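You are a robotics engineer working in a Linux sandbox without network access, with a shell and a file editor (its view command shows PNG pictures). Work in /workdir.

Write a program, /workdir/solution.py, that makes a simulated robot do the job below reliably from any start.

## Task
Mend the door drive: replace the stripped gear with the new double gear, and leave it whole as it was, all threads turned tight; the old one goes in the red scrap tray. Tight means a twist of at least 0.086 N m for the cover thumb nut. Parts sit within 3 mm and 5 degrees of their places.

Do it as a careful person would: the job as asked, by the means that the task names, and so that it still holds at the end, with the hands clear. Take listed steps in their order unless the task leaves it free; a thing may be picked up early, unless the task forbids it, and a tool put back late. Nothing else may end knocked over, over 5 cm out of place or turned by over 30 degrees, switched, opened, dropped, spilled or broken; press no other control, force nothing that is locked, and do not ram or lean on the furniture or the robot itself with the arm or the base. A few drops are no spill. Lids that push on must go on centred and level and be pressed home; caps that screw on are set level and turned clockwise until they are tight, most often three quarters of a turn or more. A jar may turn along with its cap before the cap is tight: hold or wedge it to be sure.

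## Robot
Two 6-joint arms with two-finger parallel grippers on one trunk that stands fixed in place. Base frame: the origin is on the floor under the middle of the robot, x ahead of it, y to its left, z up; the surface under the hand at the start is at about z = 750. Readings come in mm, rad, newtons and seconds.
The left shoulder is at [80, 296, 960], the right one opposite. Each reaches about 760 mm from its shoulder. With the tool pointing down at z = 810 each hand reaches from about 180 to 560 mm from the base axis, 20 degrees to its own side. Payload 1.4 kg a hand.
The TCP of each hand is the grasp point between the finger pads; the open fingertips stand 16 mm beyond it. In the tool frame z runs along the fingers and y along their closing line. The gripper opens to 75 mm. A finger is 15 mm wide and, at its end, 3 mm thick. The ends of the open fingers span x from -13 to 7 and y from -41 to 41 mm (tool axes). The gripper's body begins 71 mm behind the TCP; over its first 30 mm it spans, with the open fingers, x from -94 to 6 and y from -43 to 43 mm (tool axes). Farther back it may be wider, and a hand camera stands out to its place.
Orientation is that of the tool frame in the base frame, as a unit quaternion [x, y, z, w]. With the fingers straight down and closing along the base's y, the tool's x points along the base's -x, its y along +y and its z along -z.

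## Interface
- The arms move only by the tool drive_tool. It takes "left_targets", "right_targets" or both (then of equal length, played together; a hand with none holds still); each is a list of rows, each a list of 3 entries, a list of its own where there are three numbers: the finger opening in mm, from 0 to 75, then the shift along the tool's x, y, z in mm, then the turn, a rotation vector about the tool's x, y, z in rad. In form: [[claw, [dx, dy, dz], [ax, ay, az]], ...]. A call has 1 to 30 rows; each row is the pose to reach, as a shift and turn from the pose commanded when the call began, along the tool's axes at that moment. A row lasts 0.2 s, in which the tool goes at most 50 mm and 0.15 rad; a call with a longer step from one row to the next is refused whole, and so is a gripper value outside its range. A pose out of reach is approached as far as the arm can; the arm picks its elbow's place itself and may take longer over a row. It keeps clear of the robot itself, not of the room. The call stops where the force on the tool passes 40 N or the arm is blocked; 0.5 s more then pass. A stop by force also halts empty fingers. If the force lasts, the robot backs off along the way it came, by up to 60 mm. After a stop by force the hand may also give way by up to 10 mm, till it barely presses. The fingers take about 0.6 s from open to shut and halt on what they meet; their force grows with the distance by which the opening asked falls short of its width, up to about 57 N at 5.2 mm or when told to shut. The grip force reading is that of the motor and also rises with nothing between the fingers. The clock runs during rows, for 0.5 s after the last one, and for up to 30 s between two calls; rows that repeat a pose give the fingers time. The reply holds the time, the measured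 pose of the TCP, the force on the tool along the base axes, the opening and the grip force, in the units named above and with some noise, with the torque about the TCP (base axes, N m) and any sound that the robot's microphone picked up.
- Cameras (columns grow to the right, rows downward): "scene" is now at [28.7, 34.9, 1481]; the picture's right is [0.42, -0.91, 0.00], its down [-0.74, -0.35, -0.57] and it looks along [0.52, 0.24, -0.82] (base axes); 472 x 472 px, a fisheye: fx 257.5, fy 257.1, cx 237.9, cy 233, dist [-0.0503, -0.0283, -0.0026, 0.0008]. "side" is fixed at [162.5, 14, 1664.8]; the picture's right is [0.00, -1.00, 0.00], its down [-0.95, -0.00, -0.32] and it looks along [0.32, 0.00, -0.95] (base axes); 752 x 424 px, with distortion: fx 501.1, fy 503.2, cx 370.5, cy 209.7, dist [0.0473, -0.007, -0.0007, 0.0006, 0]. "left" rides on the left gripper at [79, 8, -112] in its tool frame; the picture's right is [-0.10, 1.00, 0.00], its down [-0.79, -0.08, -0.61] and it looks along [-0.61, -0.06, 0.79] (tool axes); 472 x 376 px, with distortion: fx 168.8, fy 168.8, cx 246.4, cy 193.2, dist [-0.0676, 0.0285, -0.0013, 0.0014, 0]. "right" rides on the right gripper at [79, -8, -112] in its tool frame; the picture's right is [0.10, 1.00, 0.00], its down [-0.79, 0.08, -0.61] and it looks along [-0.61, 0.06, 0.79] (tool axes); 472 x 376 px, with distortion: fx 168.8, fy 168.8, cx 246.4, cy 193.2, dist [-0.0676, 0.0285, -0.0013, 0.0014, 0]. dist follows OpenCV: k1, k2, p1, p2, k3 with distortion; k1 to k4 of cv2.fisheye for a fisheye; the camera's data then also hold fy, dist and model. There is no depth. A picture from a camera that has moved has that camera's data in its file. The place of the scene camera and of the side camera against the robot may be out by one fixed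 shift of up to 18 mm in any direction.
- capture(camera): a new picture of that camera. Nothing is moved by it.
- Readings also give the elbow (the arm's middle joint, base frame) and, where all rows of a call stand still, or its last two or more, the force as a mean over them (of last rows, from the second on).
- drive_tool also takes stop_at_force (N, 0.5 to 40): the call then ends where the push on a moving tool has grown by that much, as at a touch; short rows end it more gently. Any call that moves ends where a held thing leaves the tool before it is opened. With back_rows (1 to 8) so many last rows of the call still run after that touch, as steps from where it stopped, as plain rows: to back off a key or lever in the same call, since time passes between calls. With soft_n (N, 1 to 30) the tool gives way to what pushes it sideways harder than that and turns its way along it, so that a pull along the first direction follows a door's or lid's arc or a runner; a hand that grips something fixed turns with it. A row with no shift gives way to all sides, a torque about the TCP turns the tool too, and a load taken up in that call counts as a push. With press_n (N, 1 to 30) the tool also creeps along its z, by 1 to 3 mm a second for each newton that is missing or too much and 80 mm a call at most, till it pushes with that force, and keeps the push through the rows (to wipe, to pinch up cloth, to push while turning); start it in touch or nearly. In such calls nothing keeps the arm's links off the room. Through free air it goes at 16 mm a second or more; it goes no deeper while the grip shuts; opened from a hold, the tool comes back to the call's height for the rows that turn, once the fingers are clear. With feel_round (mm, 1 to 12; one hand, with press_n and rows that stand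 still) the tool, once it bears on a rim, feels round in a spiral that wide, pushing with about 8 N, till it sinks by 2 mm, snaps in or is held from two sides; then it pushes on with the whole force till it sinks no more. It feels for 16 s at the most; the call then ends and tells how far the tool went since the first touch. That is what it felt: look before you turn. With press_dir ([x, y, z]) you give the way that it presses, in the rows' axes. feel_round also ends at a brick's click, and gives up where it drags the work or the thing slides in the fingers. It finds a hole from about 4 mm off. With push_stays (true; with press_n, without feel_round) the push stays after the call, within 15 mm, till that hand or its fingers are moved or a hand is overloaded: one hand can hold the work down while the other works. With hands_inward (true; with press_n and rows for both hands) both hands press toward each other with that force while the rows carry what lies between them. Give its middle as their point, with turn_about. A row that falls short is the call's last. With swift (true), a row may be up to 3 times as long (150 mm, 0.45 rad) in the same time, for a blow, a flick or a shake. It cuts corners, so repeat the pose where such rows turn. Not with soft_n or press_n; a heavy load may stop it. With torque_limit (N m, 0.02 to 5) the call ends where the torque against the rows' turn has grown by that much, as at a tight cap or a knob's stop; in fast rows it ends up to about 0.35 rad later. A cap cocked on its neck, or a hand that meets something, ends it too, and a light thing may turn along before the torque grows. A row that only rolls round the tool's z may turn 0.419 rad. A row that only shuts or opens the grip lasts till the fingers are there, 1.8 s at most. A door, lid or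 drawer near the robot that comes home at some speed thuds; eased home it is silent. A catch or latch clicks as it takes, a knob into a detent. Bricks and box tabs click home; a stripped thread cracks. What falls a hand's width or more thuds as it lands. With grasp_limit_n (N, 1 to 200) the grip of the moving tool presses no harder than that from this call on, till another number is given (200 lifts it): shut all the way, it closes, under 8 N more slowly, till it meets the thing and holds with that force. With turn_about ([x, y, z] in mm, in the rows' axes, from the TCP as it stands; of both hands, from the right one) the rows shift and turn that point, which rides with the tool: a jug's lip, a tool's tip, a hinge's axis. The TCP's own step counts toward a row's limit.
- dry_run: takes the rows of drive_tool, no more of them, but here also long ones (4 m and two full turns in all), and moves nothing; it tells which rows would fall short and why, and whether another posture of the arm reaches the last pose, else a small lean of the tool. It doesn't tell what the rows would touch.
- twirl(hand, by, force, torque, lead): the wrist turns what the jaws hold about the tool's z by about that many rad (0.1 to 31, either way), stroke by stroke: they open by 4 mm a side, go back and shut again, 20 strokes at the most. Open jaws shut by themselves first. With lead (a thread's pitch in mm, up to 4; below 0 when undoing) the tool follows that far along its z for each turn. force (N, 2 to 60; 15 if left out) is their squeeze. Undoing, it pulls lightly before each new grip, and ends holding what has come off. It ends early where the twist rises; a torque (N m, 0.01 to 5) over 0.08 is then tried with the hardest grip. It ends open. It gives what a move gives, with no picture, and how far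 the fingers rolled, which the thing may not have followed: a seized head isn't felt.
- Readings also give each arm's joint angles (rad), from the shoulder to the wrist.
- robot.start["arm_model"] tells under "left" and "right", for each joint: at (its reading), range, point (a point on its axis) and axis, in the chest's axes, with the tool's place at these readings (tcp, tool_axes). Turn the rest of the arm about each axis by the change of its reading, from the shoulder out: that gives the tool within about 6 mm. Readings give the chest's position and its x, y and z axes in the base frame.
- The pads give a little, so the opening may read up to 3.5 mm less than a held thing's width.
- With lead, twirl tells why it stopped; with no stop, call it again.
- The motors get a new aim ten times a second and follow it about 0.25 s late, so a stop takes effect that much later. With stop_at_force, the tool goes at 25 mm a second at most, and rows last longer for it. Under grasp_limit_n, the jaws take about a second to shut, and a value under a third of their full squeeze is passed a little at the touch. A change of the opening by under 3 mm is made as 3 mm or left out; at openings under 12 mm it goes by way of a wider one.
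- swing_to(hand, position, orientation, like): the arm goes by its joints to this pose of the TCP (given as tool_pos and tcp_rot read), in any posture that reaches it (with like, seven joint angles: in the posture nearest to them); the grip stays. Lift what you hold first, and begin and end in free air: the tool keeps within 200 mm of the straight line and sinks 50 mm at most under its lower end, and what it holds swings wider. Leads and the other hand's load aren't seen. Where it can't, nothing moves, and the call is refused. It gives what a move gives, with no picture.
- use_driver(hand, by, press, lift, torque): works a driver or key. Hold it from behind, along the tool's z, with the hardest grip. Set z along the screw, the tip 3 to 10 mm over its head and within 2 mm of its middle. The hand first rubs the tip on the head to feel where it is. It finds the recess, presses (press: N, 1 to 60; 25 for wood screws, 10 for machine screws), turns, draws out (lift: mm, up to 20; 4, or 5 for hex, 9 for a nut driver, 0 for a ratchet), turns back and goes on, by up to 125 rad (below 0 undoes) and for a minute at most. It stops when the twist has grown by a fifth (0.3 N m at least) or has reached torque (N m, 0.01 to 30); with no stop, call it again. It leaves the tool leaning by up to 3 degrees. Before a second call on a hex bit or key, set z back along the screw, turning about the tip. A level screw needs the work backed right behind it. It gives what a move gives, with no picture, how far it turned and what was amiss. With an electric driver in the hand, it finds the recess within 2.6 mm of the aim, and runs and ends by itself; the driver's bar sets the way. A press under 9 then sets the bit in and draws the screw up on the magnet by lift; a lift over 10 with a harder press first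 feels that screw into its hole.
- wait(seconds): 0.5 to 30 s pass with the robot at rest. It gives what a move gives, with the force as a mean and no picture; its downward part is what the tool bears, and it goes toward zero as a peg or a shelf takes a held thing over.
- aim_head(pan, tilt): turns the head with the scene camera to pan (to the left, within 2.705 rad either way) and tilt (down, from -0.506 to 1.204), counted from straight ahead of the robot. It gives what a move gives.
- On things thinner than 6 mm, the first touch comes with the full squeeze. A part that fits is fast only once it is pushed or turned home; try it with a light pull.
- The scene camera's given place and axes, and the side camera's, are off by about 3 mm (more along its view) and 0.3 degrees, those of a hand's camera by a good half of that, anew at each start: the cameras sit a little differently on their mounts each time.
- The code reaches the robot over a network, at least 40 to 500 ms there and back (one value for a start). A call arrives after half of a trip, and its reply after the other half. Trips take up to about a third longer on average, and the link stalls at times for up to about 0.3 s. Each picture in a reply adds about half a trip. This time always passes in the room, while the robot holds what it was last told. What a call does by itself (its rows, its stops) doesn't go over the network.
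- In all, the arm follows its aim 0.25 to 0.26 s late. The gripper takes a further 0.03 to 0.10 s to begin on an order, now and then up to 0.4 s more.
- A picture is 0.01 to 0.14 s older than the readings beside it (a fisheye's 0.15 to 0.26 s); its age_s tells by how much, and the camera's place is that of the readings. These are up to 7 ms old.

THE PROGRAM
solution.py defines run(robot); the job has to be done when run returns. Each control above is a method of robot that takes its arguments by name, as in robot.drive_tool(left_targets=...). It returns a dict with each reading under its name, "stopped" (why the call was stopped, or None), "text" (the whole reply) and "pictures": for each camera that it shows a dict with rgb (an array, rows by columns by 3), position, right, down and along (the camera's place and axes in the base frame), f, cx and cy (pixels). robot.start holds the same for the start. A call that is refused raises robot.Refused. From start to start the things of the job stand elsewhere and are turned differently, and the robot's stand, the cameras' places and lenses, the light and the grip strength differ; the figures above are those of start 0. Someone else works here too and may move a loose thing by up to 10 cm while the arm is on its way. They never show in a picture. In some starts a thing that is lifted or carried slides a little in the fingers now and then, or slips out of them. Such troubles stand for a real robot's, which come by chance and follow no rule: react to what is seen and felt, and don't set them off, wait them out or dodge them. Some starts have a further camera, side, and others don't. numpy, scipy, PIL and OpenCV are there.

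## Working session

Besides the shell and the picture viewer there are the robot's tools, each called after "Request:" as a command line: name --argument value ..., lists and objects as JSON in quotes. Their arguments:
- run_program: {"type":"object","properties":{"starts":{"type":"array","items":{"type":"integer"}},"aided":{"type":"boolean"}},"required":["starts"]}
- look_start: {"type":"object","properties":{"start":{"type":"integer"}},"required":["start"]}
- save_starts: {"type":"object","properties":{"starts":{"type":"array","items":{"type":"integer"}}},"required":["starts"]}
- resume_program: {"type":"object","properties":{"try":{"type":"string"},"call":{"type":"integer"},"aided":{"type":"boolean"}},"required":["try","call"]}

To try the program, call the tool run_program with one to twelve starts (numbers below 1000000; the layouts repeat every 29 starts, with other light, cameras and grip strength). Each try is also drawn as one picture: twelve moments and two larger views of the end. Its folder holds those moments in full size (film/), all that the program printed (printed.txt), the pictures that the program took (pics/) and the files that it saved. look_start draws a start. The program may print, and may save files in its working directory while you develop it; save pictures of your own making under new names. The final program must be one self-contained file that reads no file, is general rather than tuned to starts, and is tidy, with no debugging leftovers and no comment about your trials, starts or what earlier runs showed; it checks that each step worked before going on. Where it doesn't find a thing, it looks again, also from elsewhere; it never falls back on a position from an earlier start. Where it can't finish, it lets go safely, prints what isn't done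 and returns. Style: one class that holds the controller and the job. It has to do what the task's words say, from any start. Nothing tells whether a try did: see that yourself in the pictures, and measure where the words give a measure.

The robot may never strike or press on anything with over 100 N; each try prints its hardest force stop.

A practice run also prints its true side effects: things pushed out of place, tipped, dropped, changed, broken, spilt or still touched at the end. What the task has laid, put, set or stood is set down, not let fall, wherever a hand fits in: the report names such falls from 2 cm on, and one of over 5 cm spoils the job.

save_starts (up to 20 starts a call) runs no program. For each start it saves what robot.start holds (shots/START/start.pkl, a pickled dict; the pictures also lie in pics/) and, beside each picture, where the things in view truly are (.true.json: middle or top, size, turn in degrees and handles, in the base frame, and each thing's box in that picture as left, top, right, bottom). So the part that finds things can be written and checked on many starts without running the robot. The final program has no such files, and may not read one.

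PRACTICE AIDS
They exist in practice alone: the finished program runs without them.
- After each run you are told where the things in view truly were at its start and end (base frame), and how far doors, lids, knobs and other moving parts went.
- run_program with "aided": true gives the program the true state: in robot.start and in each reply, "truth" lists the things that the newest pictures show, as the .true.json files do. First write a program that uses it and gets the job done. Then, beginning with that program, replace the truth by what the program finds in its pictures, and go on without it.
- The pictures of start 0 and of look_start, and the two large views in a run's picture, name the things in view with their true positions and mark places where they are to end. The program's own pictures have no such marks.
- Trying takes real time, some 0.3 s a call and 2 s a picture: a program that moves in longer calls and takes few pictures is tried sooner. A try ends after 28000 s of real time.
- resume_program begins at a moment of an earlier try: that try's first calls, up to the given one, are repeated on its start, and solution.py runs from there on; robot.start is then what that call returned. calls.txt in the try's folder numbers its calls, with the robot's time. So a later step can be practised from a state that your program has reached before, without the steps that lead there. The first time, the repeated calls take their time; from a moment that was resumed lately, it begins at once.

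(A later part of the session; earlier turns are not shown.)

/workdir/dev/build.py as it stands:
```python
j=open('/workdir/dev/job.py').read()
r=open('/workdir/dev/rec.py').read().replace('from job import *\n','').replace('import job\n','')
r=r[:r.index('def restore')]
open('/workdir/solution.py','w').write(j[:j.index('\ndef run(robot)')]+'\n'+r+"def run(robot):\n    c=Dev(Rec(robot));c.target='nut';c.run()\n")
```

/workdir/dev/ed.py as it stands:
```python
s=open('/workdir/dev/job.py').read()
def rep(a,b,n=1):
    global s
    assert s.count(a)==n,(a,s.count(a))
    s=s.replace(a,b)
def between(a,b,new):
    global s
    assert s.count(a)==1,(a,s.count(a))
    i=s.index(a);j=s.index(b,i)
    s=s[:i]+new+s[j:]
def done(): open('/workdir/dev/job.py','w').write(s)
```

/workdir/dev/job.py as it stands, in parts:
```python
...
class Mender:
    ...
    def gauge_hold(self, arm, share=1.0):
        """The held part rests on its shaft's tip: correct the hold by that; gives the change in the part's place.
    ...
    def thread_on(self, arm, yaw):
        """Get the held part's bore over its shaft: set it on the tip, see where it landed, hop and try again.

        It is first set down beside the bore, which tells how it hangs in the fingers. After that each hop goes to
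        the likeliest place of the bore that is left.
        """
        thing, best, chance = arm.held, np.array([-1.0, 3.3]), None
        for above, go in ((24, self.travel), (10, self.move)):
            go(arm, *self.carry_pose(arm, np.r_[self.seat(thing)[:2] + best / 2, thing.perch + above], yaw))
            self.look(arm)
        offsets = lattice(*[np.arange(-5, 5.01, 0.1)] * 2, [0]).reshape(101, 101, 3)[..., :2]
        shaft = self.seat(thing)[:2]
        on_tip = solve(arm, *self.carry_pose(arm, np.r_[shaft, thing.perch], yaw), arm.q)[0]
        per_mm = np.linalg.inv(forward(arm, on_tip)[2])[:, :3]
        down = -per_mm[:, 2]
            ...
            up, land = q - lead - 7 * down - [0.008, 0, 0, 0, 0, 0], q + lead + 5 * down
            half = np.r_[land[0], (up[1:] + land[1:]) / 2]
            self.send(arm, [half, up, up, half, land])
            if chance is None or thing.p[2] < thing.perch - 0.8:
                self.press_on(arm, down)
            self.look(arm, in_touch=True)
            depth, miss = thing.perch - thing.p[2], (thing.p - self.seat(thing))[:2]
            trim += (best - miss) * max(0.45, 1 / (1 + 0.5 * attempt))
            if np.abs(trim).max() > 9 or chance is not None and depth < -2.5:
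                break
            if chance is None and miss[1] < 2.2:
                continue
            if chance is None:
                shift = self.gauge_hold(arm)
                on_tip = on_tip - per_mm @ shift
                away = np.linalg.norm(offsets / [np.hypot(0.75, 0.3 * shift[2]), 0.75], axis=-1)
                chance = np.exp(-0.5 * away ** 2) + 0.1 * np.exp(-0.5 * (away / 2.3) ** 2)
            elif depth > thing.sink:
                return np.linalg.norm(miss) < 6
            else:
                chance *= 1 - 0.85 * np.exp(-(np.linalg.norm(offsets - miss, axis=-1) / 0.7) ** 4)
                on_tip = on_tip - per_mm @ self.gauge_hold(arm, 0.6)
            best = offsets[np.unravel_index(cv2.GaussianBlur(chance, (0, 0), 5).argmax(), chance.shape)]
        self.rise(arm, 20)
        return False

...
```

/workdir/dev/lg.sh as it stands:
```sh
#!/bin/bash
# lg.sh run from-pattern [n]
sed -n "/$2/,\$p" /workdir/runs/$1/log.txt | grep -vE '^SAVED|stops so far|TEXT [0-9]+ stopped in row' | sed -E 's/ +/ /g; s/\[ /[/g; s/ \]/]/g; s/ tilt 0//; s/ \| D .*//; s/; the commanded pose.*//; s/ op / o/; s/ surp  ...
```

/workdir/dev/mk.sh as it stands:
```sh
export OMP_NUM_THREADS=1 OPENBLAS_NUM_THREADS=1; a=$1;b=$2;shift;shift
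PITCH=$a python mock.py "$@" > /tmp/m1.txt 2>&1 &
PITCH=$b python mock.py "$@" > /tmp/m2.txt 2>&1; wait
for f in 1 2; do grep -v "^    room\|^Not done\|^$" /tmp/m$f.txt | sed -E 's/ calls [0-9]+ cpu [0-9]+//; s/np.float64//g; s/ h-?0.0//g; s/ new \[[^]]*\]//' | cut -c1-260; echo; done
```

```bash
cd /workdir; dev/lg.sh 022_start53 '== fit the new gear' 130 165 | grep -v "set_down"
```

```text
===== fit the new gear
171 305s close_in G [-247.2 75.9 46.3] h -0.00 s[-0.5 -0.1 1.7] 0.84 0.84 o32.6 | new [-247.4 75.4 -0.] 0.0 true [-247.5 75. -0.5] -90
 spot True new [-246.9 74.5 -0.3] -0.0 true [-247.5 75. -0.5] -90 
 spot True new [-245.9 72.7 -0.3] -0.0 true [-247.5 75. -0.5] -90 173 close_in G [-248. 73.5 28.2] o32.6
 spot True new [-246.2 72.4 -0.2] -0.0 true [-247.5 75. -0.5] -90 175 close_in G [-248.7 71.8 17.2] o32.6
 spot True new [-245.7 72.8 -0.] -0.0 true [-247.5 75. -0.5] -90 177 close_in G [-247.5 71.6 19.1] o32.6
 spot True new [-245.4 72.6 0.3] -0.3 true [-247.5 75. 0.5] -90 179 grasp G [-245.4 72.9 20.8] o11.5
181 316s thread_on G [-27.6 29.2 105.6] h -0.01 s[-0.1 -0.5 0.6] 0.89 0.99 o11.5 | new [-27.6 29.2 85.1] -0.5 true [-30.4 30.4 86.5] -91
183 318s thread_on G [-28.4 28.4 91.1] h -0.01 s[0.3 -1.6 -0.] 0.91 1.00 o11.5 | new [-28.4 28.3 70.6] -0.5 true [-31.1 29.7 71.5] -91
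186 321s thread_on G [-27.9 30.7 81.4] h -0.00 s[-0.3 2.2 0.5] 0.94 0.99 o11.5 | new [-27.6 30.8 60.9] -0.1 true [-30.4 31.8 61.5] -91
189 323s thread_on G [-29.3 32.8 81.4] h 0.00 s[-0. -0.4 0.2] 0.96 1.00 o11.5 | new [-29.1 32.8 60.9] 0.2 true [-32.5 33.9 61.5] -90
 gauge [-0.7 0. 1.1]
191 325s thread_on G [-27. 28.8 80.4] h -0.00 s[-0.2 0.1 -0.3] 0.94 0.99 o11.5 | new [-27.4 28.8 61.] -0.1 true [-30.4 30.4 60.5] -91 tilt 1
193 327s thread_on G [-23.8 28.9 85.8] h -0.00 s[-0. -0.1 0.3] 0.94 1.00 o11.5 | new [-24.1 29. 67.] -0.1 true [-26.9 29.7 66.5] -90 tilt 2
 spot True tray [207.4 72.3 0.] -89.8 true [205.1 62.2 0.] 0 
 spot True cover [8.9 -72.5 -4.3] 1.8 true [6.4 -77.1 0.] 0 
197 333s lay_aside G [-220.6 74.7 37.4] h -0.00 s[-0.2 0.7 0.1] 0.88 1.00 o11.5 | new [-221.3 74.7 18.6] -0.0 true [-222. 75. 17.5] -90 tilt 1
204 342s lay_aside G [-222.7 72.4 47.6] h 0.00 s[-0.8 0.6 -0.1] 0.87 0.89 o32.6 | new [-221.9 73.3 0.] 0.1 true [-222. 73.5 -0.5] -90
 spot True new [-220.9 73.1 -0.9] 0.1 true [-222. 73.5 -0.5] -90 
206 343s close_in G [-221.8 73.4 45.4] h -0.00 s[0.1 0.9 -0.6] 0.87 0.92 o32.6 | new [-220.9 73.1 -0.9] 0.1 true [-222. 73.5 -0.5] -90
 spot True new [-221. 73.3 -1.5] 0.1 true [-222. 73.5 -0.5] -90 
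 spot True new [-221. 73. -1.1] 0.1 true [-222. 73.5 -0.5] -90 208 close_in G [-223.5 70.9 27.9] o32.6
 spot True new [-221.4 73.8 -1.1] 0.1 true [-222. 73.5 -0.5] -90 210 close_in G [-224.4 71.9 16.7] o32.6
 spot True new [-221.1 74. -0.9] 0.1 true [-222. 73.5 -0.5] -90 212 close_in G [-221.4 73.8 18.] o32.6
 spot True new [-221.6 74.6 0.2] -0.1 true [-222. 73.5 0.5] -90 214 grasp G [-220.9 74.8 19.8] o11.5
216 354s thread_on G [-27.6 29. 103.9] h -0.01 s[-0. 0.1 0.4] 0.89 1.00 o11.5 | new [-28.4 29. 84.3] -0.4 true [-31.8 30.4 85.5] -90 tilt 1
218 355s thread_on G [-27.9 28.8 89.1] h -0.01 s[0.2 -1.1 0.1] 0.90 0.98 o11.5 | new [-28.8 28.6 69.5] -0.4 true [-31.8 30.4 70.5] -90 tilt 1
221 358s thread_on G [-30. 28.5 81.] h -0.00 s[-0.5 1.3 0.5] 0.95 1.00 o11.5 | new [-30.8 28.4 61.4] -0.3 true [-33.9 29.7 62.5] -90 tilt 1
224 361s thread_on G [-25.1 34.1 81.1] h -0.00 s[0.2 0.1 0.1] 0.97 0.99 o11.5 | new [-25.6 34. 61.5] -0.1 true [-28.3 35.4 61.5] -90 tilt 1
 gauge [-0.3 0. 0.5]
226 362s thread_on G [-27.8 28.7 81.] h -0.01 s[-0.4 -0.1 -0.3] 0.94 1.00 o11.5 | new [-28.9 28.7 61.9] -0.3 true [-31.8 30.4 62.5] -90 tilt 1
228 364s thread_on G [-22.6 29.1 86.] h -0.00 s[-0.2 0.3 0.5] 0.93 0.99 o11.5 | new [-23.5 29.2 66.9] -0.3 true [-26.2 30.4 66.5] -90 tilt 1
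 spot True tray [207.7 72.3 0.] -90.2 true [205.1 62.2 0.] 0 
 spot True cover [9.5 -72.4 -4.3] 1.9 true [6.4 -77.1 0.] 0 
232 371s lay_aside G [-218.6 74.3 38.5] h -0.00 s[0.1 -0.1 0.] 0.85 1.00 o11.5 | new [-219.7 74.2 19.5] -0.1 true [-219.9 74.2 19.5] -90
238 378s lay_aside G [-222.6 72.5 49.] h 0.01 s[-0.6 0.2 -0.3] 0.86 0.89 o32.6 | new [-220.4 73.9 0.] 0.3 true [-220.6 73.5 -0.5] -89
 spot True new [-218.9 73.7 -1.3] 0.3 true [-220.6 73.5 -0.5] -89 
240 379s close_in G [-220.5 74. 42.3] h -0.01 s[-0.2 1. 0.2] 0.88 0.91 o32.6 | new [-218.9 73.7 -1.3] 0.3 true [-220.6 73.5 -0.5] -89
 spot True new [-219.4 73.8 -0.5] 0.3 true [-220.6 73.5 -0.5] -89 
 spot True new [-219.4 73.3 -1.] 0.3 true [-220.6 73.5 -0.5] -89 242 close_in G [-221.5 72.1 26.8] o32.6
 spot True new [-219.6 74.3 -1.] 0.3 true [-219.9 74.2 -0.5] -89 244 close_in G [-222. 72.7 16.3] o32.6
 spot True new [-218.8 74.7 -0.8] 0.3 true [-219.9 74.2 -0.5] -89 246 close_in G [-220. 74.3 18.5] o32.6
 spot True new [-218.3 75. 0.5] -0.5 true [-219.2 75. 0.5] -89 248 grasp G [-217.8 75.3 19.5] o11.3
250 389s thread_on G [-26.7 31.5 102.1] h -0.01 s[0.2 -0.1 0.1] 0.88 0.99 o11.3 | new [-27.2 31.5 83.1] -0.5 true [-31.1 32.5 84.5] -89
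252 391s thread_on G [-27.8 30.4 87.5] h -0.01 s[-0.4 0.6 0.2] 0.92 0.99 o11.3 | new [-28.3 30.4 68.6] -0.4 true [-31.8 31.8 69.5] -89 tilt 1
255 394s thread_on G [-29.6 29.8 80.] h -0.01 s[-0.2 0.3 0.8] 0.94 1.00 o11.3 | new [-30.1 29.8 61.1] -0.4 true [-33.9 31.1 61.5] -89
258 396s thread_on G [-23.8 31. 80.] h -0.01 s[0.1 -0.4 -0.3] 0.95 1.00 o11.3 | new [-24.1 31. 61.1] -0.5 true [-27.6 31.8 61.5] -89 tilt 1
 gauge [-0.6 0. 0.9]
260 398s thread_on G [-27.6 30. 79.9] h -0.01 s[-0.3 0. -0.1] 0.94 0.99 o11.3 | new [-28.7 30. 61.9] -0.4 true [-31.1 31.1 61.5] -89 tilt 1
262 400s thread_on G [-24.9 30.5 79.9] h -0.01 s[0.2 0.4 0.5] 0.95 1.00 o11.3 | new [-25.7 30.6 62.] -0.4 true [-29. 31.8 61.5] -88 tilt 1
264 402s thread_on G [-24.1 29.6 79.9] h -0.01 s[0.1 -0.1 -0.5] 0.95 1.00 o11.3 | new [-25. 29.7 61.9] -0.4 true [-28.3 31.1 61.5] -88 tilt 1
266 403s thread_on G [-28.6 27.7 79.8] h -0.01 s[-0.1 0.1 0.3] 0.94 0.99 o11.3 | new [-29.7 27.7 61.9] -0.4 true [-32.5 29.7 62.5] -88 tilt 1
268 405s thread_on G [-27.9 27.7 79.8] h -0.01 s[-0.2 -0.3 0.1] 0.94 1.00 o11.3 | new [-28.9 27.8 61.9] -0.4 true [-31.8 29. 61.5] -88 tilt 1
270 407s thread_on G [-23.4 27.9 79.8] h -0.01 s[0.5 -0.3 -0.2] 0.94 1.00 o11.3 | new [-24.3 28. 62.] -0.4 true [-26.9 29.7 62.5] -88 tilt 1
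272 409s thread_on G [-23.8 27.5 79.8] h -0.01 s[-0.2 0.2 0.] 0.93 0.99 o11.3 | new [-24.7 27.6 62.] -0.4 true [-27.6 29. 62.5] -88 tilt 1
275 411s thread_on G [-26.6 27.8 69.2] h -0.01 s[-0. 0.2 -0.5] 0.97 0.99 o11.3 | new [-27.5 27.8 51.4] -0.4 true [-30.4 29. 51.5] -88 tilt 1
277 413s work_home G [-26.5 28.2 53.9] h -0.01 s[-0.3 0. 0.4] 0.97 0.97 o11.3 | new [-27. 28.5 36.1] -0.4 true [-30.4 29. 36.5] -88 tilt 1
 nut [-142.8 12.7 -0.5] -106 0 | cover [6.4 -77.1 0.] 0 0 | output gear [-144.2 86.3 0.] 0 0 | old gear [-130.1 -60.8 -0.5] 1 0 | new gear [-29.7 29.7 35.5] -88 0 | 
===== fit the output gear
281 420s close_in G [-143.1 85. 38.] h -0.01 s[-0.3 -0.8 0.4] 0.96 0.96 o32.4 | output [-142.1 86.3 -1.1] -0.1 true [-144.2 86.3 0.] 0
 spot True output [-143.4 86.1 -0.1] -0.1 true [-144.2 86.3 0.] 0 
 spot True output [-143.4 85.5 0.3] -0.1 true [-144.2 86.3 0.] 0 283 close_in G [-145.6 84.6 21.2] o32.4
 spot True output [-144.2 85.4 0.5] -0.1 true [-144.2 86.3 0.] 0 285 close_in G [-145.7 84.4 16.4] o32.2
 spot True output [-144.2 85.4 0.6] -0.1 true [-144.2 86.3 0.] 0 287 close_in G [-145.7 84.4 16.3] o32.2
 spot True output [-144.3 85.6 0.6] -0.1 true [-144.2 86.3 0.] 0 289 close_in G [-145.7 84.6 16.3] o32.2
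 spot True output [-141.9 86.4 -0.] -0.1 true [-142.8 87.7 0.] 2 292 grasp G [-143.8 87.1 16.4] o12.4
294 431s thread_on G [-3.2 28.9 114.6] h -0.00 s[0.1 -1.8 0.2] 0.89 0.99 o12.4 | output [-1.5 29. 98.1] -0.1 true [-4.9 30.4 98.] 2
296 433s thread_on G [-4.2 28.2 99.3] h -0.01 s[0.5 -2. -0.4] 0.89 0.99 o12.4 | output [-2.5 28.1 82.8] -0.6 true [-5.7 29.7 83.] 1 tilt 1
299 436s thread_on G [-6.5 32.6 92.4] h -0.00 s[-0.8 3.1 1.2] 0.92 1.00 o12.4 | output [-4.6 32.6 75.9] -0.0 true [-7.1 33.9 76.] 2 tilt 1
 gauge [-0. 0. 0.1]
301 437s thread_on G [-3.4 29.9 92.3] h -0.00 s[0. 0.1 -0.] 0.91 1.00 o12.4 | output [-1.5 29.9 75.9] -0.1 true [-4.2 31.1 76.] 2 tilt 1
303 439s thread_on G [-2. 29.5 92.3] h 0.00 s[0.1 -0. 0.1] 0.89 0.97 o12.4 | output [-0.1 29.5 76.] 0.1 true [-2.8 31.1 76.] 2 tilt 1
305 441s thread_on G [-6.3 28.2 92.3] h 0.00 s[-0. -0.3 -0.1] 0.90 0.99 o12.4 | output [-4.4 28.2 76.] 0.1 true [-7.1 29.7 76.] 2 tilt 1
307 443s thread_on G [-2.1 28.2 92.3] h 0.00 s[-0. 0.1 -0.1] 0.90 0.99 o12.4 | output [-0.2 28.2 76.] 0.0 true [-2.8 29.7 76.] 2 tilt 1
310 445s thread_on G [-4.2 27.7 83.3] h 0.00 s[0.1 0.5 0.1] 0.93 1.00 o12.4 | output [-2.4 27.7 67.] 0.0 true [-4.9 29. 67.] 2 tilt 1
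312 448s work_home G [-4.2 28. 83.3] h 0.00 s[0.3 -1.4 1.2] 0.93 1.00 o12.4 | output [-1.8 28.3 67.] 0.0 true [-4.9 29. 67.] 2 tilt 1
314 450s work_home G [-4.3 28. 83.2] h -0.01 s[0.1 -1. -0.3] 0.93 0.99 o12.4 | output [-1.9 28.4 66.9] -0.5 true [-4.9 29. 67.] 1 tilt 1
316 452s work_home G [-4. 28.1 59.1] h 0.13 s[0.5 -0.6 -0.9] 0.96 1.00 o12.4 | output [-1.9 28.5 42.8] 7.6 true [-4.9 29. 43.] 9 tilt 1
 nut [-142.8 12.7 -0.5] -106 0 | cover [6.4 -77.1 0.] 0 0 | output gear [-4.2 29.7 43.] 13 0 | old gear [-130.1 -60.8 -0.5] 1 0 | new gear [-29.7 29.7 35.5] -88 0 | 
===== fit the cover
320 459s close_in G [7.7 -68.1 51.9] h 0.03 s[0. 3.6 2.2] 0.65 0.54 o75.1 | cover [9.5 -72.4 -4.3] 1.9 true [6.4 -77.1 0.] 0
 spot True cover [9. -77.5 -1.3] -0.1 true [6.4 -77.1 0.] 0 
 spot True cover [8.4 -80.5 -0.8] -0.4 true [6.4 -77.1 0.] 0 322 close_in G [6.9 -78.9 26.2] o75.1
 spot True cover [8.3 -80.8 -1.2] -0.4 true [6.4 -77.1 0.] 0 324 close_in G [6.2 -80.9 15.1] o75.1
 spot True cover [8.8 -80.7 -1.1] -0.5 true [6.4 -77.1 0.] 0 326 close_in G [6.2 -80.7 14.9] o75.1
 spot True cover [9. -80.6 -0.2] -0.6 true [6.4 -77.1 0.] 0 328 close_in G [6.9 -80.7 17.4] o75.1
 spot True cover [8.7 -81.8 0.2] 0.1 true [5.7 -79.2 0.] 0 330 grasp G [7.9 -81.2 17.8] o53.8
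332 472s thread_on G [-4.7 34.2 80.9] h -0.02 s[1.1 2. -2.] 0.83 0.95 o53.8 | cover [-4.2 33.8 63.3] -1.4 true [-6.4 30.4 64.] -1 tilt 1
334 473s thread_on G [-5.1 35.6 69.9] h -0.01 s[-0.9 1.9 -1.] 0.95 0.93 o53.8 | cover [-4.5 35.5 52.3] -0.6 true [-7.1 32.5 53.] 0 tilt 2
337 476s thread_on G [-5.7 32.4 63.] h -0.01 s[-0.3 0.2 1.5] 0.99 1.00 o53.6 | cover [-4.9 32.4 45.4] -0.8 true [-7.1 29.7 46.] 0 tilt 2
340 479s thread_on G [-4.3 32. 54.1] h -0.01 s[0. -0.2 -0.3] 0.99 0.98 o53.6 | cover [-3.5 32.1 36.5] -0.8 true [-5.7 29.7 37.] 0 tilt 2
343 481s thread_on G [-4.4 31.3 54.2] h -0.01 s[-0. -0.5 0.3] 0.99 0.98 o53.6 | cover [-3.7 31.4 36.6] -0.8 true [-5.7 29.7 37.] -1 tilt 1
345 483s thread_on G [-4.4 31.4 54.4] h -0.02 s[0. -0.5 -0.2] 0.99 0.98 o53.6 | cover [-3.6 31.5 36.8] -0.9 true [-5.7 29.7 37.] -1 tilt 2
348 486s thread_on G [-2.2 33.8 63.4] h -0.01 s[-0.1 -0.1 0.5] 1.00 1.00 o53.6 | cover [-1.3 34. 45.9] -0.7 true [-3.5 31.8 46.] 0 tilt 2
 gauge [-0.1 0. 0.1]
351 488s thread_on G [-3.8 30.2 53.4] h -0.02 s[-0.1 0.3 -0.1] 1.00 1.00 o53.6 | cover [-3.1 30.5 35.9] -1.0 true [-4.9 29. 36.] -1 tilt 2
353 490s work_home G [-3.3 30.2 51.5] h -0.02 s[0.4 -1.9 0.5] 0.99 0.98 o53.6 | cover [-2.6 30.3 34.] -1.0 true [-4.9 29. 34.] -1 tilt 1
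 nut [-142.8 12.7 -0.5] -106 0 | cover [-4.9 29. 33.] 0 0 | output gear [-4.2 29.7 43.] 13 0 | old gear [-130.1 -60.8 -0.5] 1 0 | new gear [-29.7 29.7 35.5] -88 0 | 
===== screw the nut tight
357 497s close_in G [-146.7 10.1 31.7] h -0.00 s[-0.6 0.3 0.4] 0.96 0.89 o37.6 | nut [-143.9 11.4 0.1] -0.0 true [-142.8 12.7 -0.5] -106
 spot True nut [-145.7 13. 1.2] -0.0 true [-142.8 12.7 -0.5] -106 
 spot True nut [-145.1 12.4 1.] -0.0 true [-142.8 12.7 -0.5] -106 359 close_in G [-148.1 12.5 17.] o37.6
 spot True nut [-144.6 10.6 1.2] -0.0 true [-142.8 12.7 -0.5] -106 361 close_in G [-148.1 10.2 9.6] o37.6
 spot True nut [-144.3 10.4 1.1] -0.0 true [-142.8 12.7 -0.5] -106 363 close_in G [-146.4 10.1 9.8] o37.6
 spot False nut [-144.3 10.7 1.1] 0.2 true [-142.8 12.7 0.5] -107 365 grasp G [-142.8 10.7 9.9] o16.4
367 507s thread_on G [-2.6 32.8 104.9] h -0.00 s[-0.1 1.9 -0.2] 0.99 0.98 o16.4 | nut [-4.1 32.7 96.1] -0.1 true [-5.7 31.1 95.5] -108
369 509s thread_on G [-3.8 31.2 91.4] h -0.00 s[-0. -0.2 0.1] 0.99 0.98 o16.4 | nut [-5.4 31.1 82.7] -0.3 true [-6.4 30.4 81.5] -108 tilt 1
372 512s thread_on G [-1.9 30. 81.1] h -0.00 s[-0.2 0.6 0.5] 0.98 0.98 o16.4 | nut [-3.4 30. 72.4] -0.2 true [-4.9 29. 71.5] -108
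375 514s thread_on G [-2.3 29.9 80.8] h -0.01 s[0.8 -2.3 -0.1] 0.99 0.98 o16.4 | nut [-3.7 29.8 72.1] -0.3 true [-5.7 29.7 71.5] -108
378 517s thread_on G [-3.5 31.6 85.3] h -0.00 s[-0.7 1.5 0.3] 0.98 0.99 o16.4 | nut [-5. 31.5 76.6] -0.1 true [-6.4 31.8 76.5] -108
 gauge [0.4 -0. -0.6]
380 519s thread_on G [0.8 32.2 85.2] h -0.00 s[0.4 0. 0.1] 0.98 0.99 o16.4 | nut [-0.2 32.2 75.9] -0.1 true [-2.1 31.8 76.5] -108
382 520s thread_on G [-0.2 30.6 84.9] h -0.00 s[-0.7 0.2 -0.3] 0.98 0.98 o16.4 | nut [-1.2 30.6 75.6] -0.1 true [-3.5 30.4 76.5] -108
385 523s thread_on G [-2.2 29.3 80.4] h -0.00 s[0.4 0.1 0.1] 0.99 0.99 o16.4 | nut [-3.2 29.4 71.4] -0.1 true [-4.9 29. 71.5] -108
388 529s swing G [-3.4 28.3 80.3] h 2.12 s[1.2 0.3 0.7] 0.85 0.90 o38.3 | nut [-2.3 29. 71.5] -0.4 true [-4.9 29. 71.5] -108
390 531s grasp G [-4.7 28. 80.4] h 2.12 s[-0.8 -0.1 -0.1] 0.86 0.90 o16.9 | nut [-2.3 29.1 71.5] -0.4 true [-4.9 29. 71.5] -108
 turn 2.12>-1.38 got -1.37 tw 0.053 lag [4.8 19.3 -12.5 9.1 6.9 -15.1] o16.9 rise 4.1 turns 5.49
394 546s swing G [-3.8 29.1 78.9] h 2.12 s[0.5 0.6 -0.1] 0.86 0.92 o38.0 | nut [-2.4 29.2 71.1] -0.4 true [-4.9 29. 71.5] 54
396 548s grasp G [-3.7 29.4 78.7] h 2.13 s[0.1 0.2 -0.2] 0.88 0.94 o16.6 | nut [-2.4 29.3 71.1] -0.4 true [-4.9 29. 71.5] 54
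 turn 2.13>-1.38 got -1.38 tw 0.053 lag [5.3 18.7 -9.8 5.1 9.5 -8.1] o16.6 rise 3.6 turns 4.93
400 564s swing G [-4.1 29.8 79.] h 2.12 s[0. 0.4 0.] 0.86 0.91 o37.4 | nut [-2.4 29.4 70.6] -0.4 true [-4.9 29. 70.5] -149
402 566s grasp G [-3.3 30.2 77.6] h 2.12 s[-0.4 0.2 -0.6] 0.96 0.97 o17.1 | nut [-2.5 29.6 70.6] -0.3 true [-4.9 29. 70.5] -149
 turn 2.12>-1.38 got -1.37 tw 0.032 lag [5. 27.9 -22.9 16.5 8.6 -9.2] o16.9 rise 3.2 turns 4.38
```

```bash
cd /workdir/dev; cat t22.py; python t22.py 022_start53 253 275
```

```text
from off import *
import sys
run,a,b=sys.argv[1],int(sys.argv[2]),int(sys.argv[3])
np.set_printoptions(precision=3,suppress=True,linewidth=220)
for m in pickle.load(open(f'/workdir/runs/{run}/moves.pkl','rb')):
    if a<=m[0]<=b: print(m[0],m[2],m[3],len(m[6]),'q0',m[4],'aim',m[6][-1],'q',m[7],'F',m[8])
253 thread_on put_on 5 q0 [ 0.551  0.786  1.217  0.919  1.502 -0.275] aim [ 0.557  0.804  1.269  0.861  1.502 -0.273] q [ 0.552  0.781  1.259  0.878  1.503 -0.272] F [-5.1, 2.8, 2.8]
254 press_on thread_on 2 q0 [ 0.552  0.781  1.259  0.878  1.503 -0.272] aim [ 0.557  0.807  1.276  0.851  1.502 -0.273] q [ 0.552  0.781  1.258  0.878  1.503 -0.274] F [1.7, 0.6, 5.4]
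256 thread_on put_on 5 q0 [ 0.552  0.781  1.258  0.878  1.503 -0.274] aim [ 0.554  0.815  1.248  0.87   1.501 -0.276] q [ 0.551  0.795  1.233  0.879  1.502 -0.275] F [-1.6, 2.0, 4.8]
257 press_on thread_on 2 q0 [ 0.551  0.795  1.233  0.879  1.502 -0.275] aim [ 0.554  0.818  1.255  0.86   1.501 -0.276] q [ 0.551  0.795  1.233  0.879  1.502 -0.275] F [2.6, -1.2, 6.7]
259 thread_on put_on 5 q0 [ 0.551  0.795  1.233  0.879  1.502 -0.275] aim [ 0.559  0.809  1.263  0.861  1.503 -0.271] q [ 0.552  0.787  1.248  0.879  1.503 -0.274] F [5.6, -3.2, 6.8]
261 thread_on put_on 5 q0 [ 0.552  0.787  1.248  0.879  1.503 -0.274] aim [ 0.562  0.812  1.258  0.863  1.503 -0.269] q [ 0.554  0.789  1.246  0.87   1.505 -0.271] F [0.0, 0.8, 6.1]
263 thread_on put_on 5 q0 [ 0.554  0.789  1.246  0.87   1.505 -0.271] aim [ 0.563  0.809  1.263  0.86   1.503 -0.267] q [ 0.555  0.79   1.242  0.873  1.503 -0.269] F [1.7, 0.5, 6.0]
265 thread_on put_on 5 q0 [ 0.555  0.79   1.242  0.873  1.503 -0.269] aim [ 0.564  0.805  1.271  0.857  1.504 -0.266] q [ 0.557  0.781  1.259  0.875  1.504 -0.269] F [-1.9, 2.3, 5.7]
267 thread_on put_on 5 q0 [ 0.557  0.781  1.259  0.875  1.504 -0.269] aim [ 0.564  0.81   1.261  0.861  1.504 -0.266] q [ 0.557  0.781  1.26   0.871  1.505 -0.269] F [3.1, -1.8, 7.7]
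269 thread_on put_on 5 q0 [ 0.557  0.781  1.26   0.871  1.505 -0.269] aim [ 0.564  0.815  1.254  0.864  1.504 -0.266] q [ 0.558  0.792  1.241  0.872  1.504 -0.267] F [-4.3, 2.1, 5.2]
271 thread_on put_on 5 q0 [ 0.558  0.792  1.241  0.872  1.504 -0.267] aim [ 0.563  0.81   1.262  0.86   1.503 -0.267] q [ 0.559  0.791  1.243  0.872  1.506 -0.265] F [2.7, -1.0, 4.9]
273 thread_on put_on 5 q0 [ 0.559  0.791  1.243  0.872  1.506 -0.265] aim [ 0.562  0.806  1.269  0.858  1.503 -0.268] q [ 0.558  0.791  1.266  0.852  1.505 -0.267] F [2.5, -0.7, 1.2]
274 press_on thread_on 2 q0 [ 0.558  0.791  1.266  0.852  1.505 -0.267] aim [ 0.562  0.809  1.276  0.848  1.503 -0.268] q [ 0.557  0.794  1.277  0.838  1.503 -0.268] F [3.8, -1.8, 2.4]
```

```bash
cd /workdir; dev/lg.sh 022_start50 '== fit the cover' 42 175 | grep -v "set_down"; cd dev; cat > /tmp/e.py <<'E'
from ed import *
rep("thing, best, chance = arm.held, np.array([-1.0, 3.3]), None","thing, best, chance, too_high = arm.held, np.array([-1.0, 3.3]), None, 0")
rep("""            if np.abs(trim).max() > 9 or chance is not None and depth < -2.5:
""","""            too_high = too_high + 1 if chance is not None and depth < -2.5 else 0
            if np.abs(trim).max() > 9 or too_high == 3:
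""")
rep("self.gauge_hold(arm, 0.6)","self.gauge_hold(arm, 0.0 if too_high else 0.6)")
done()
E
PYTHONPATH=. python /tmp/e.py
```

```text
===== fit the cover
232 441s close_in G [11. -68.7 52.2] h 0.03 s[0.8 4.2 0.4] 0.74 0.49 o74.8 | cover [11.6 -70.9 -4.4] 1.4 true [7.8 -74.2 0.] 0
 spot True cover [8.5 -75.4 -2.3] 0.3 true [7.8 -74.2 0.] 0 
 spot True cover [8.6 -76.2 -2.4] 0.3 true [7.8 -74.2 0.] 0 234 close_in G [7.1 -76.6 27.] o74.8
 spot True cover [8.7 -75.3 -2.3] 0.2 true [7.8 -74.2 0.] 0 236 close_in G [6.2 -75.4 15.2] o74.8
 spot True cover [8.5 -75.1 -2.3] 0.3 true [7.8 -74.2 0.] 0 238 close_in G [6.7 -75.2 14.6] o74.8
 spot True cover [8.8 -76.2 -2.2] 0.3 true [7.1 -76.4 0.] 0 240 grasp G [7.9 -75.4 15.3] o53.6
 STOP 241 stopped in row 6 (left hand): the held thing left the tool
 spot True cover [6.7 -75.6 -0.] 3.5 true [3.5 -77.1 0.] 2 
248 476s overlook G [6.7 -74.3 96.8] h 0.00 s[0.7 0.9 -0.4] 0.80 0.58 o75.0 | cover [6.7 -75.6 -0.] 3.5 true [3.5 -77.1 0.] 2
 spot True cover [4.8 -78.5 -1.9] 2.2 true [3.5 -77.1 0.] 2 
250 478s close_in G [5. -77.1 53.4] h 0.04 s[-0.1 0.7 -0.] 0.77 0.58 o75.0 | cover [4.8 -78.5 -1.9] 2.2 true [3.5 -77.1 0.] 2
 spot True cover [4.9 -79.3 -3.1] 2.1 true [3.5 -77.1 0.] 2 
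 spot True cover [4.8 -80.6 -3.3] 2.1 true [3.5 -77.1 0.] 2 252 close_in G [4.3 -78.9 27.3] o75.0
 spot True cover [4.5 -81.8 -3.3] 1.9 true [3.5 -77.1 0.] 2 254 close_in G [3.7 -79.8 14.7] o75.0
 spot True cover [4.6 -81.4 -2.9] 2.1 true [3.5 -77.1 0.] 2 256 grasp G [3.6 -80.4 13.3] o53.6
258 492s thread_on G [-2.4 30.4 81.7] h -0.00 s[-0.2 -1.5 0.4] 0.90 0.95 o53.6 | cover [-1.6 30.5 65.6] -0.3 true [-2.1 30.4 66.] 0 tilt 1
260 494s thread_on G [-3. 31.1 71.] h -0.00 s[0. -0. 0.3] 1.00 1.00 o53.6 | cover [-2.1 31.2 54.8] -0.0 true [-2.8 31.1 55.] 0 tilt 1
263 498s thread_on G [-2.9 35.1 62.1] h 0.01 s[-0.3 3.2 1.1] 0.99 0.98 o53.6 | cover [-1.7 35.2 46.] 0.4 true [-2.8 35.4 46.] 0 tilt 1
 gauge [-0. 0. 0.]
267 502s thread_on G [-2.2 29.2 52.9] h 0.00 s[-0.2 0.2 -0.8] 1.00 1.00 o53.6 | cover [-1.2 29.2 36.8] 0.2 true [-2.1 29. 37.] 0 tilt 1
269 504s work_home G [-1.8 29.1 52.9] h -0.00 s[0.2 -0.2 0.6] 1.00 1.00 o53.6 | cover [-0.8 29.2 36.8] -0.1 true [-1.4 29.7 37.] 0 tilt 1
271 506s work_home G [-1.1 29.1 52.9] h 0.02 s[-0.4 -0.5 0.1] 1.00 1.00 o53.6 | cover [-0.1 29.2 36.8] 1.4 true [-0.7 29. 37.] 1 tilt 1
273 509s work_home G [-1.1 29.2 52.9] h -0.02 s[0.8 -0.9 0.3] 1.00 1.00 o53.6 | cover [-0.1 29.2 36.7] -1.4 true [-0.7 29. 37.] -1 tilt 1
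275 511s work_home G [-0.9 29.7 52.8] h -0.01 s[-0.1 -1.2 0.4] 1.00 1.00 o53.6 | cover [-0.2 29.7 36.6] -0.5 true [-0.7 30.4 37.] 0 tilt 1
277 513s work_home G [-0.8 29.7 52.8] h 0.01 s[-0.1 -1.1 -1.6] 1.00 1.00 o53.6 | cover [0.1 29.6 36.6] 0.3 true [0. 29.7 37.] 0
279 515s work_home G [-0.6 29.7 52.9] h 0.04 s[0. 1.5 -0.8] 0.99 0.98 o53.6 | cover [0.6 29.7 36.7] 2.3 true [0. 29.7 37.] 2 tilt 1
281 518s work_home G [-0.6 29.7 52.8] h -0.00 s[-0.3 2.5 1.7] 0.97 0.94 o53.6 | cover [0.5 29.7 36.7] -0.1 true [0. 29.7 37.] 0 tilt 1
283 520s work_home G [-0.6 29.9 52.7] h -0.04 s[0.5 -2.8 0.] 0.99 1.00 o53.6 | cover [0.4 29.9 36.6] -2.2 true [0. 29.7 37.] -2 tilt 1
285 522s work_home G [-0.7 29.9 52.8] h -0.01 s[0. 0.2 0.3] 1.00 1.00 o53.6 | cover [0.4 30. 36.6] -0.6 true [0. 29.7 37.] -1 tilt 1
287 527s draw_off G [-3. 29. 97.5] h -0.01 s[-0.5 -0. -2.5] 1.00 1.00 o53.6 | cover [-2.2 29.1 81.3] -0.5 true [-2.8 29.7 82.] -1 tilt 1
 spot False tray [206.3 63.5 -0.] 3.2 true [205.1 62.2 0.] 0 
 spot True nut [-203.3 31.7 -0.] -0.1 true [-203.6 32.5 -0.5] -108 
290 532s lay_aside G [5. -78.2 35.4] h 0.00 s[0. -0.9 0.] 0.62 0.50 o53.6 | cover [5.9 -78. 19.3] 0.1 true [4.9 -77.1 23.] 0 tilt 1
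298 544s lay_aside G [4.8 -76.2 38.1] h 0.01 s[0. 0.7 -2.2] 0.87 0.69 o74.8 | cover [8.4 -77.9 0.] 0.2 true [7.8 -75.7 0.] 0
 spot True cover [8.9 -77.9 -3.8] 0.1 true [7.8 -75.7 0.] 0 
300 546s close_in G [15.9 -76.6 58.9] h 0.00 s[2.3 0.5 0.9] 0.75 0.38 o74.8 | cover [8.9 -77.9 -3.8] 0.1 true [7.8 -75.7 0.] 0
```

```bash
cd /workdir/dev; bash mk.sh 0 0.06 16 5 | head; cp job.py snap/job_023.py; python build.py
```

```text
16 t 684 nut l12 @-141,23 cov l12 @8,-79 out l12 @-141,83 old l12 @131,-65 new h0.8 l26 @-219,75 new h0.2 l12 out l12 cov l12 nut l12 old h2.2 l19 @209,53
5 t 667 nut l12 @-131,23 cov l12 @8,-79 out l12 @-181,-27 old l12 @-119,-65 new l12 out l12 cov l12 nut l12 old h1.7 l19 @201,53

16 t 684 nut l12 @-141,23 cov l12 @8,-79 out l12 @-141,83 old l12 @131,-65 new h0.4 l26 @-219,75 new h0.2 l12 out l12 cov l12 nut l12 old h2.2 l19 @209,53
5 t 667 nut l12 @-131,23 cov l12 @8,-79 out l12 @-181,-27 old l12 @-119,-65 new l12 out l12 cov l12 nut l12 old h1.7 l19 @201,53
```

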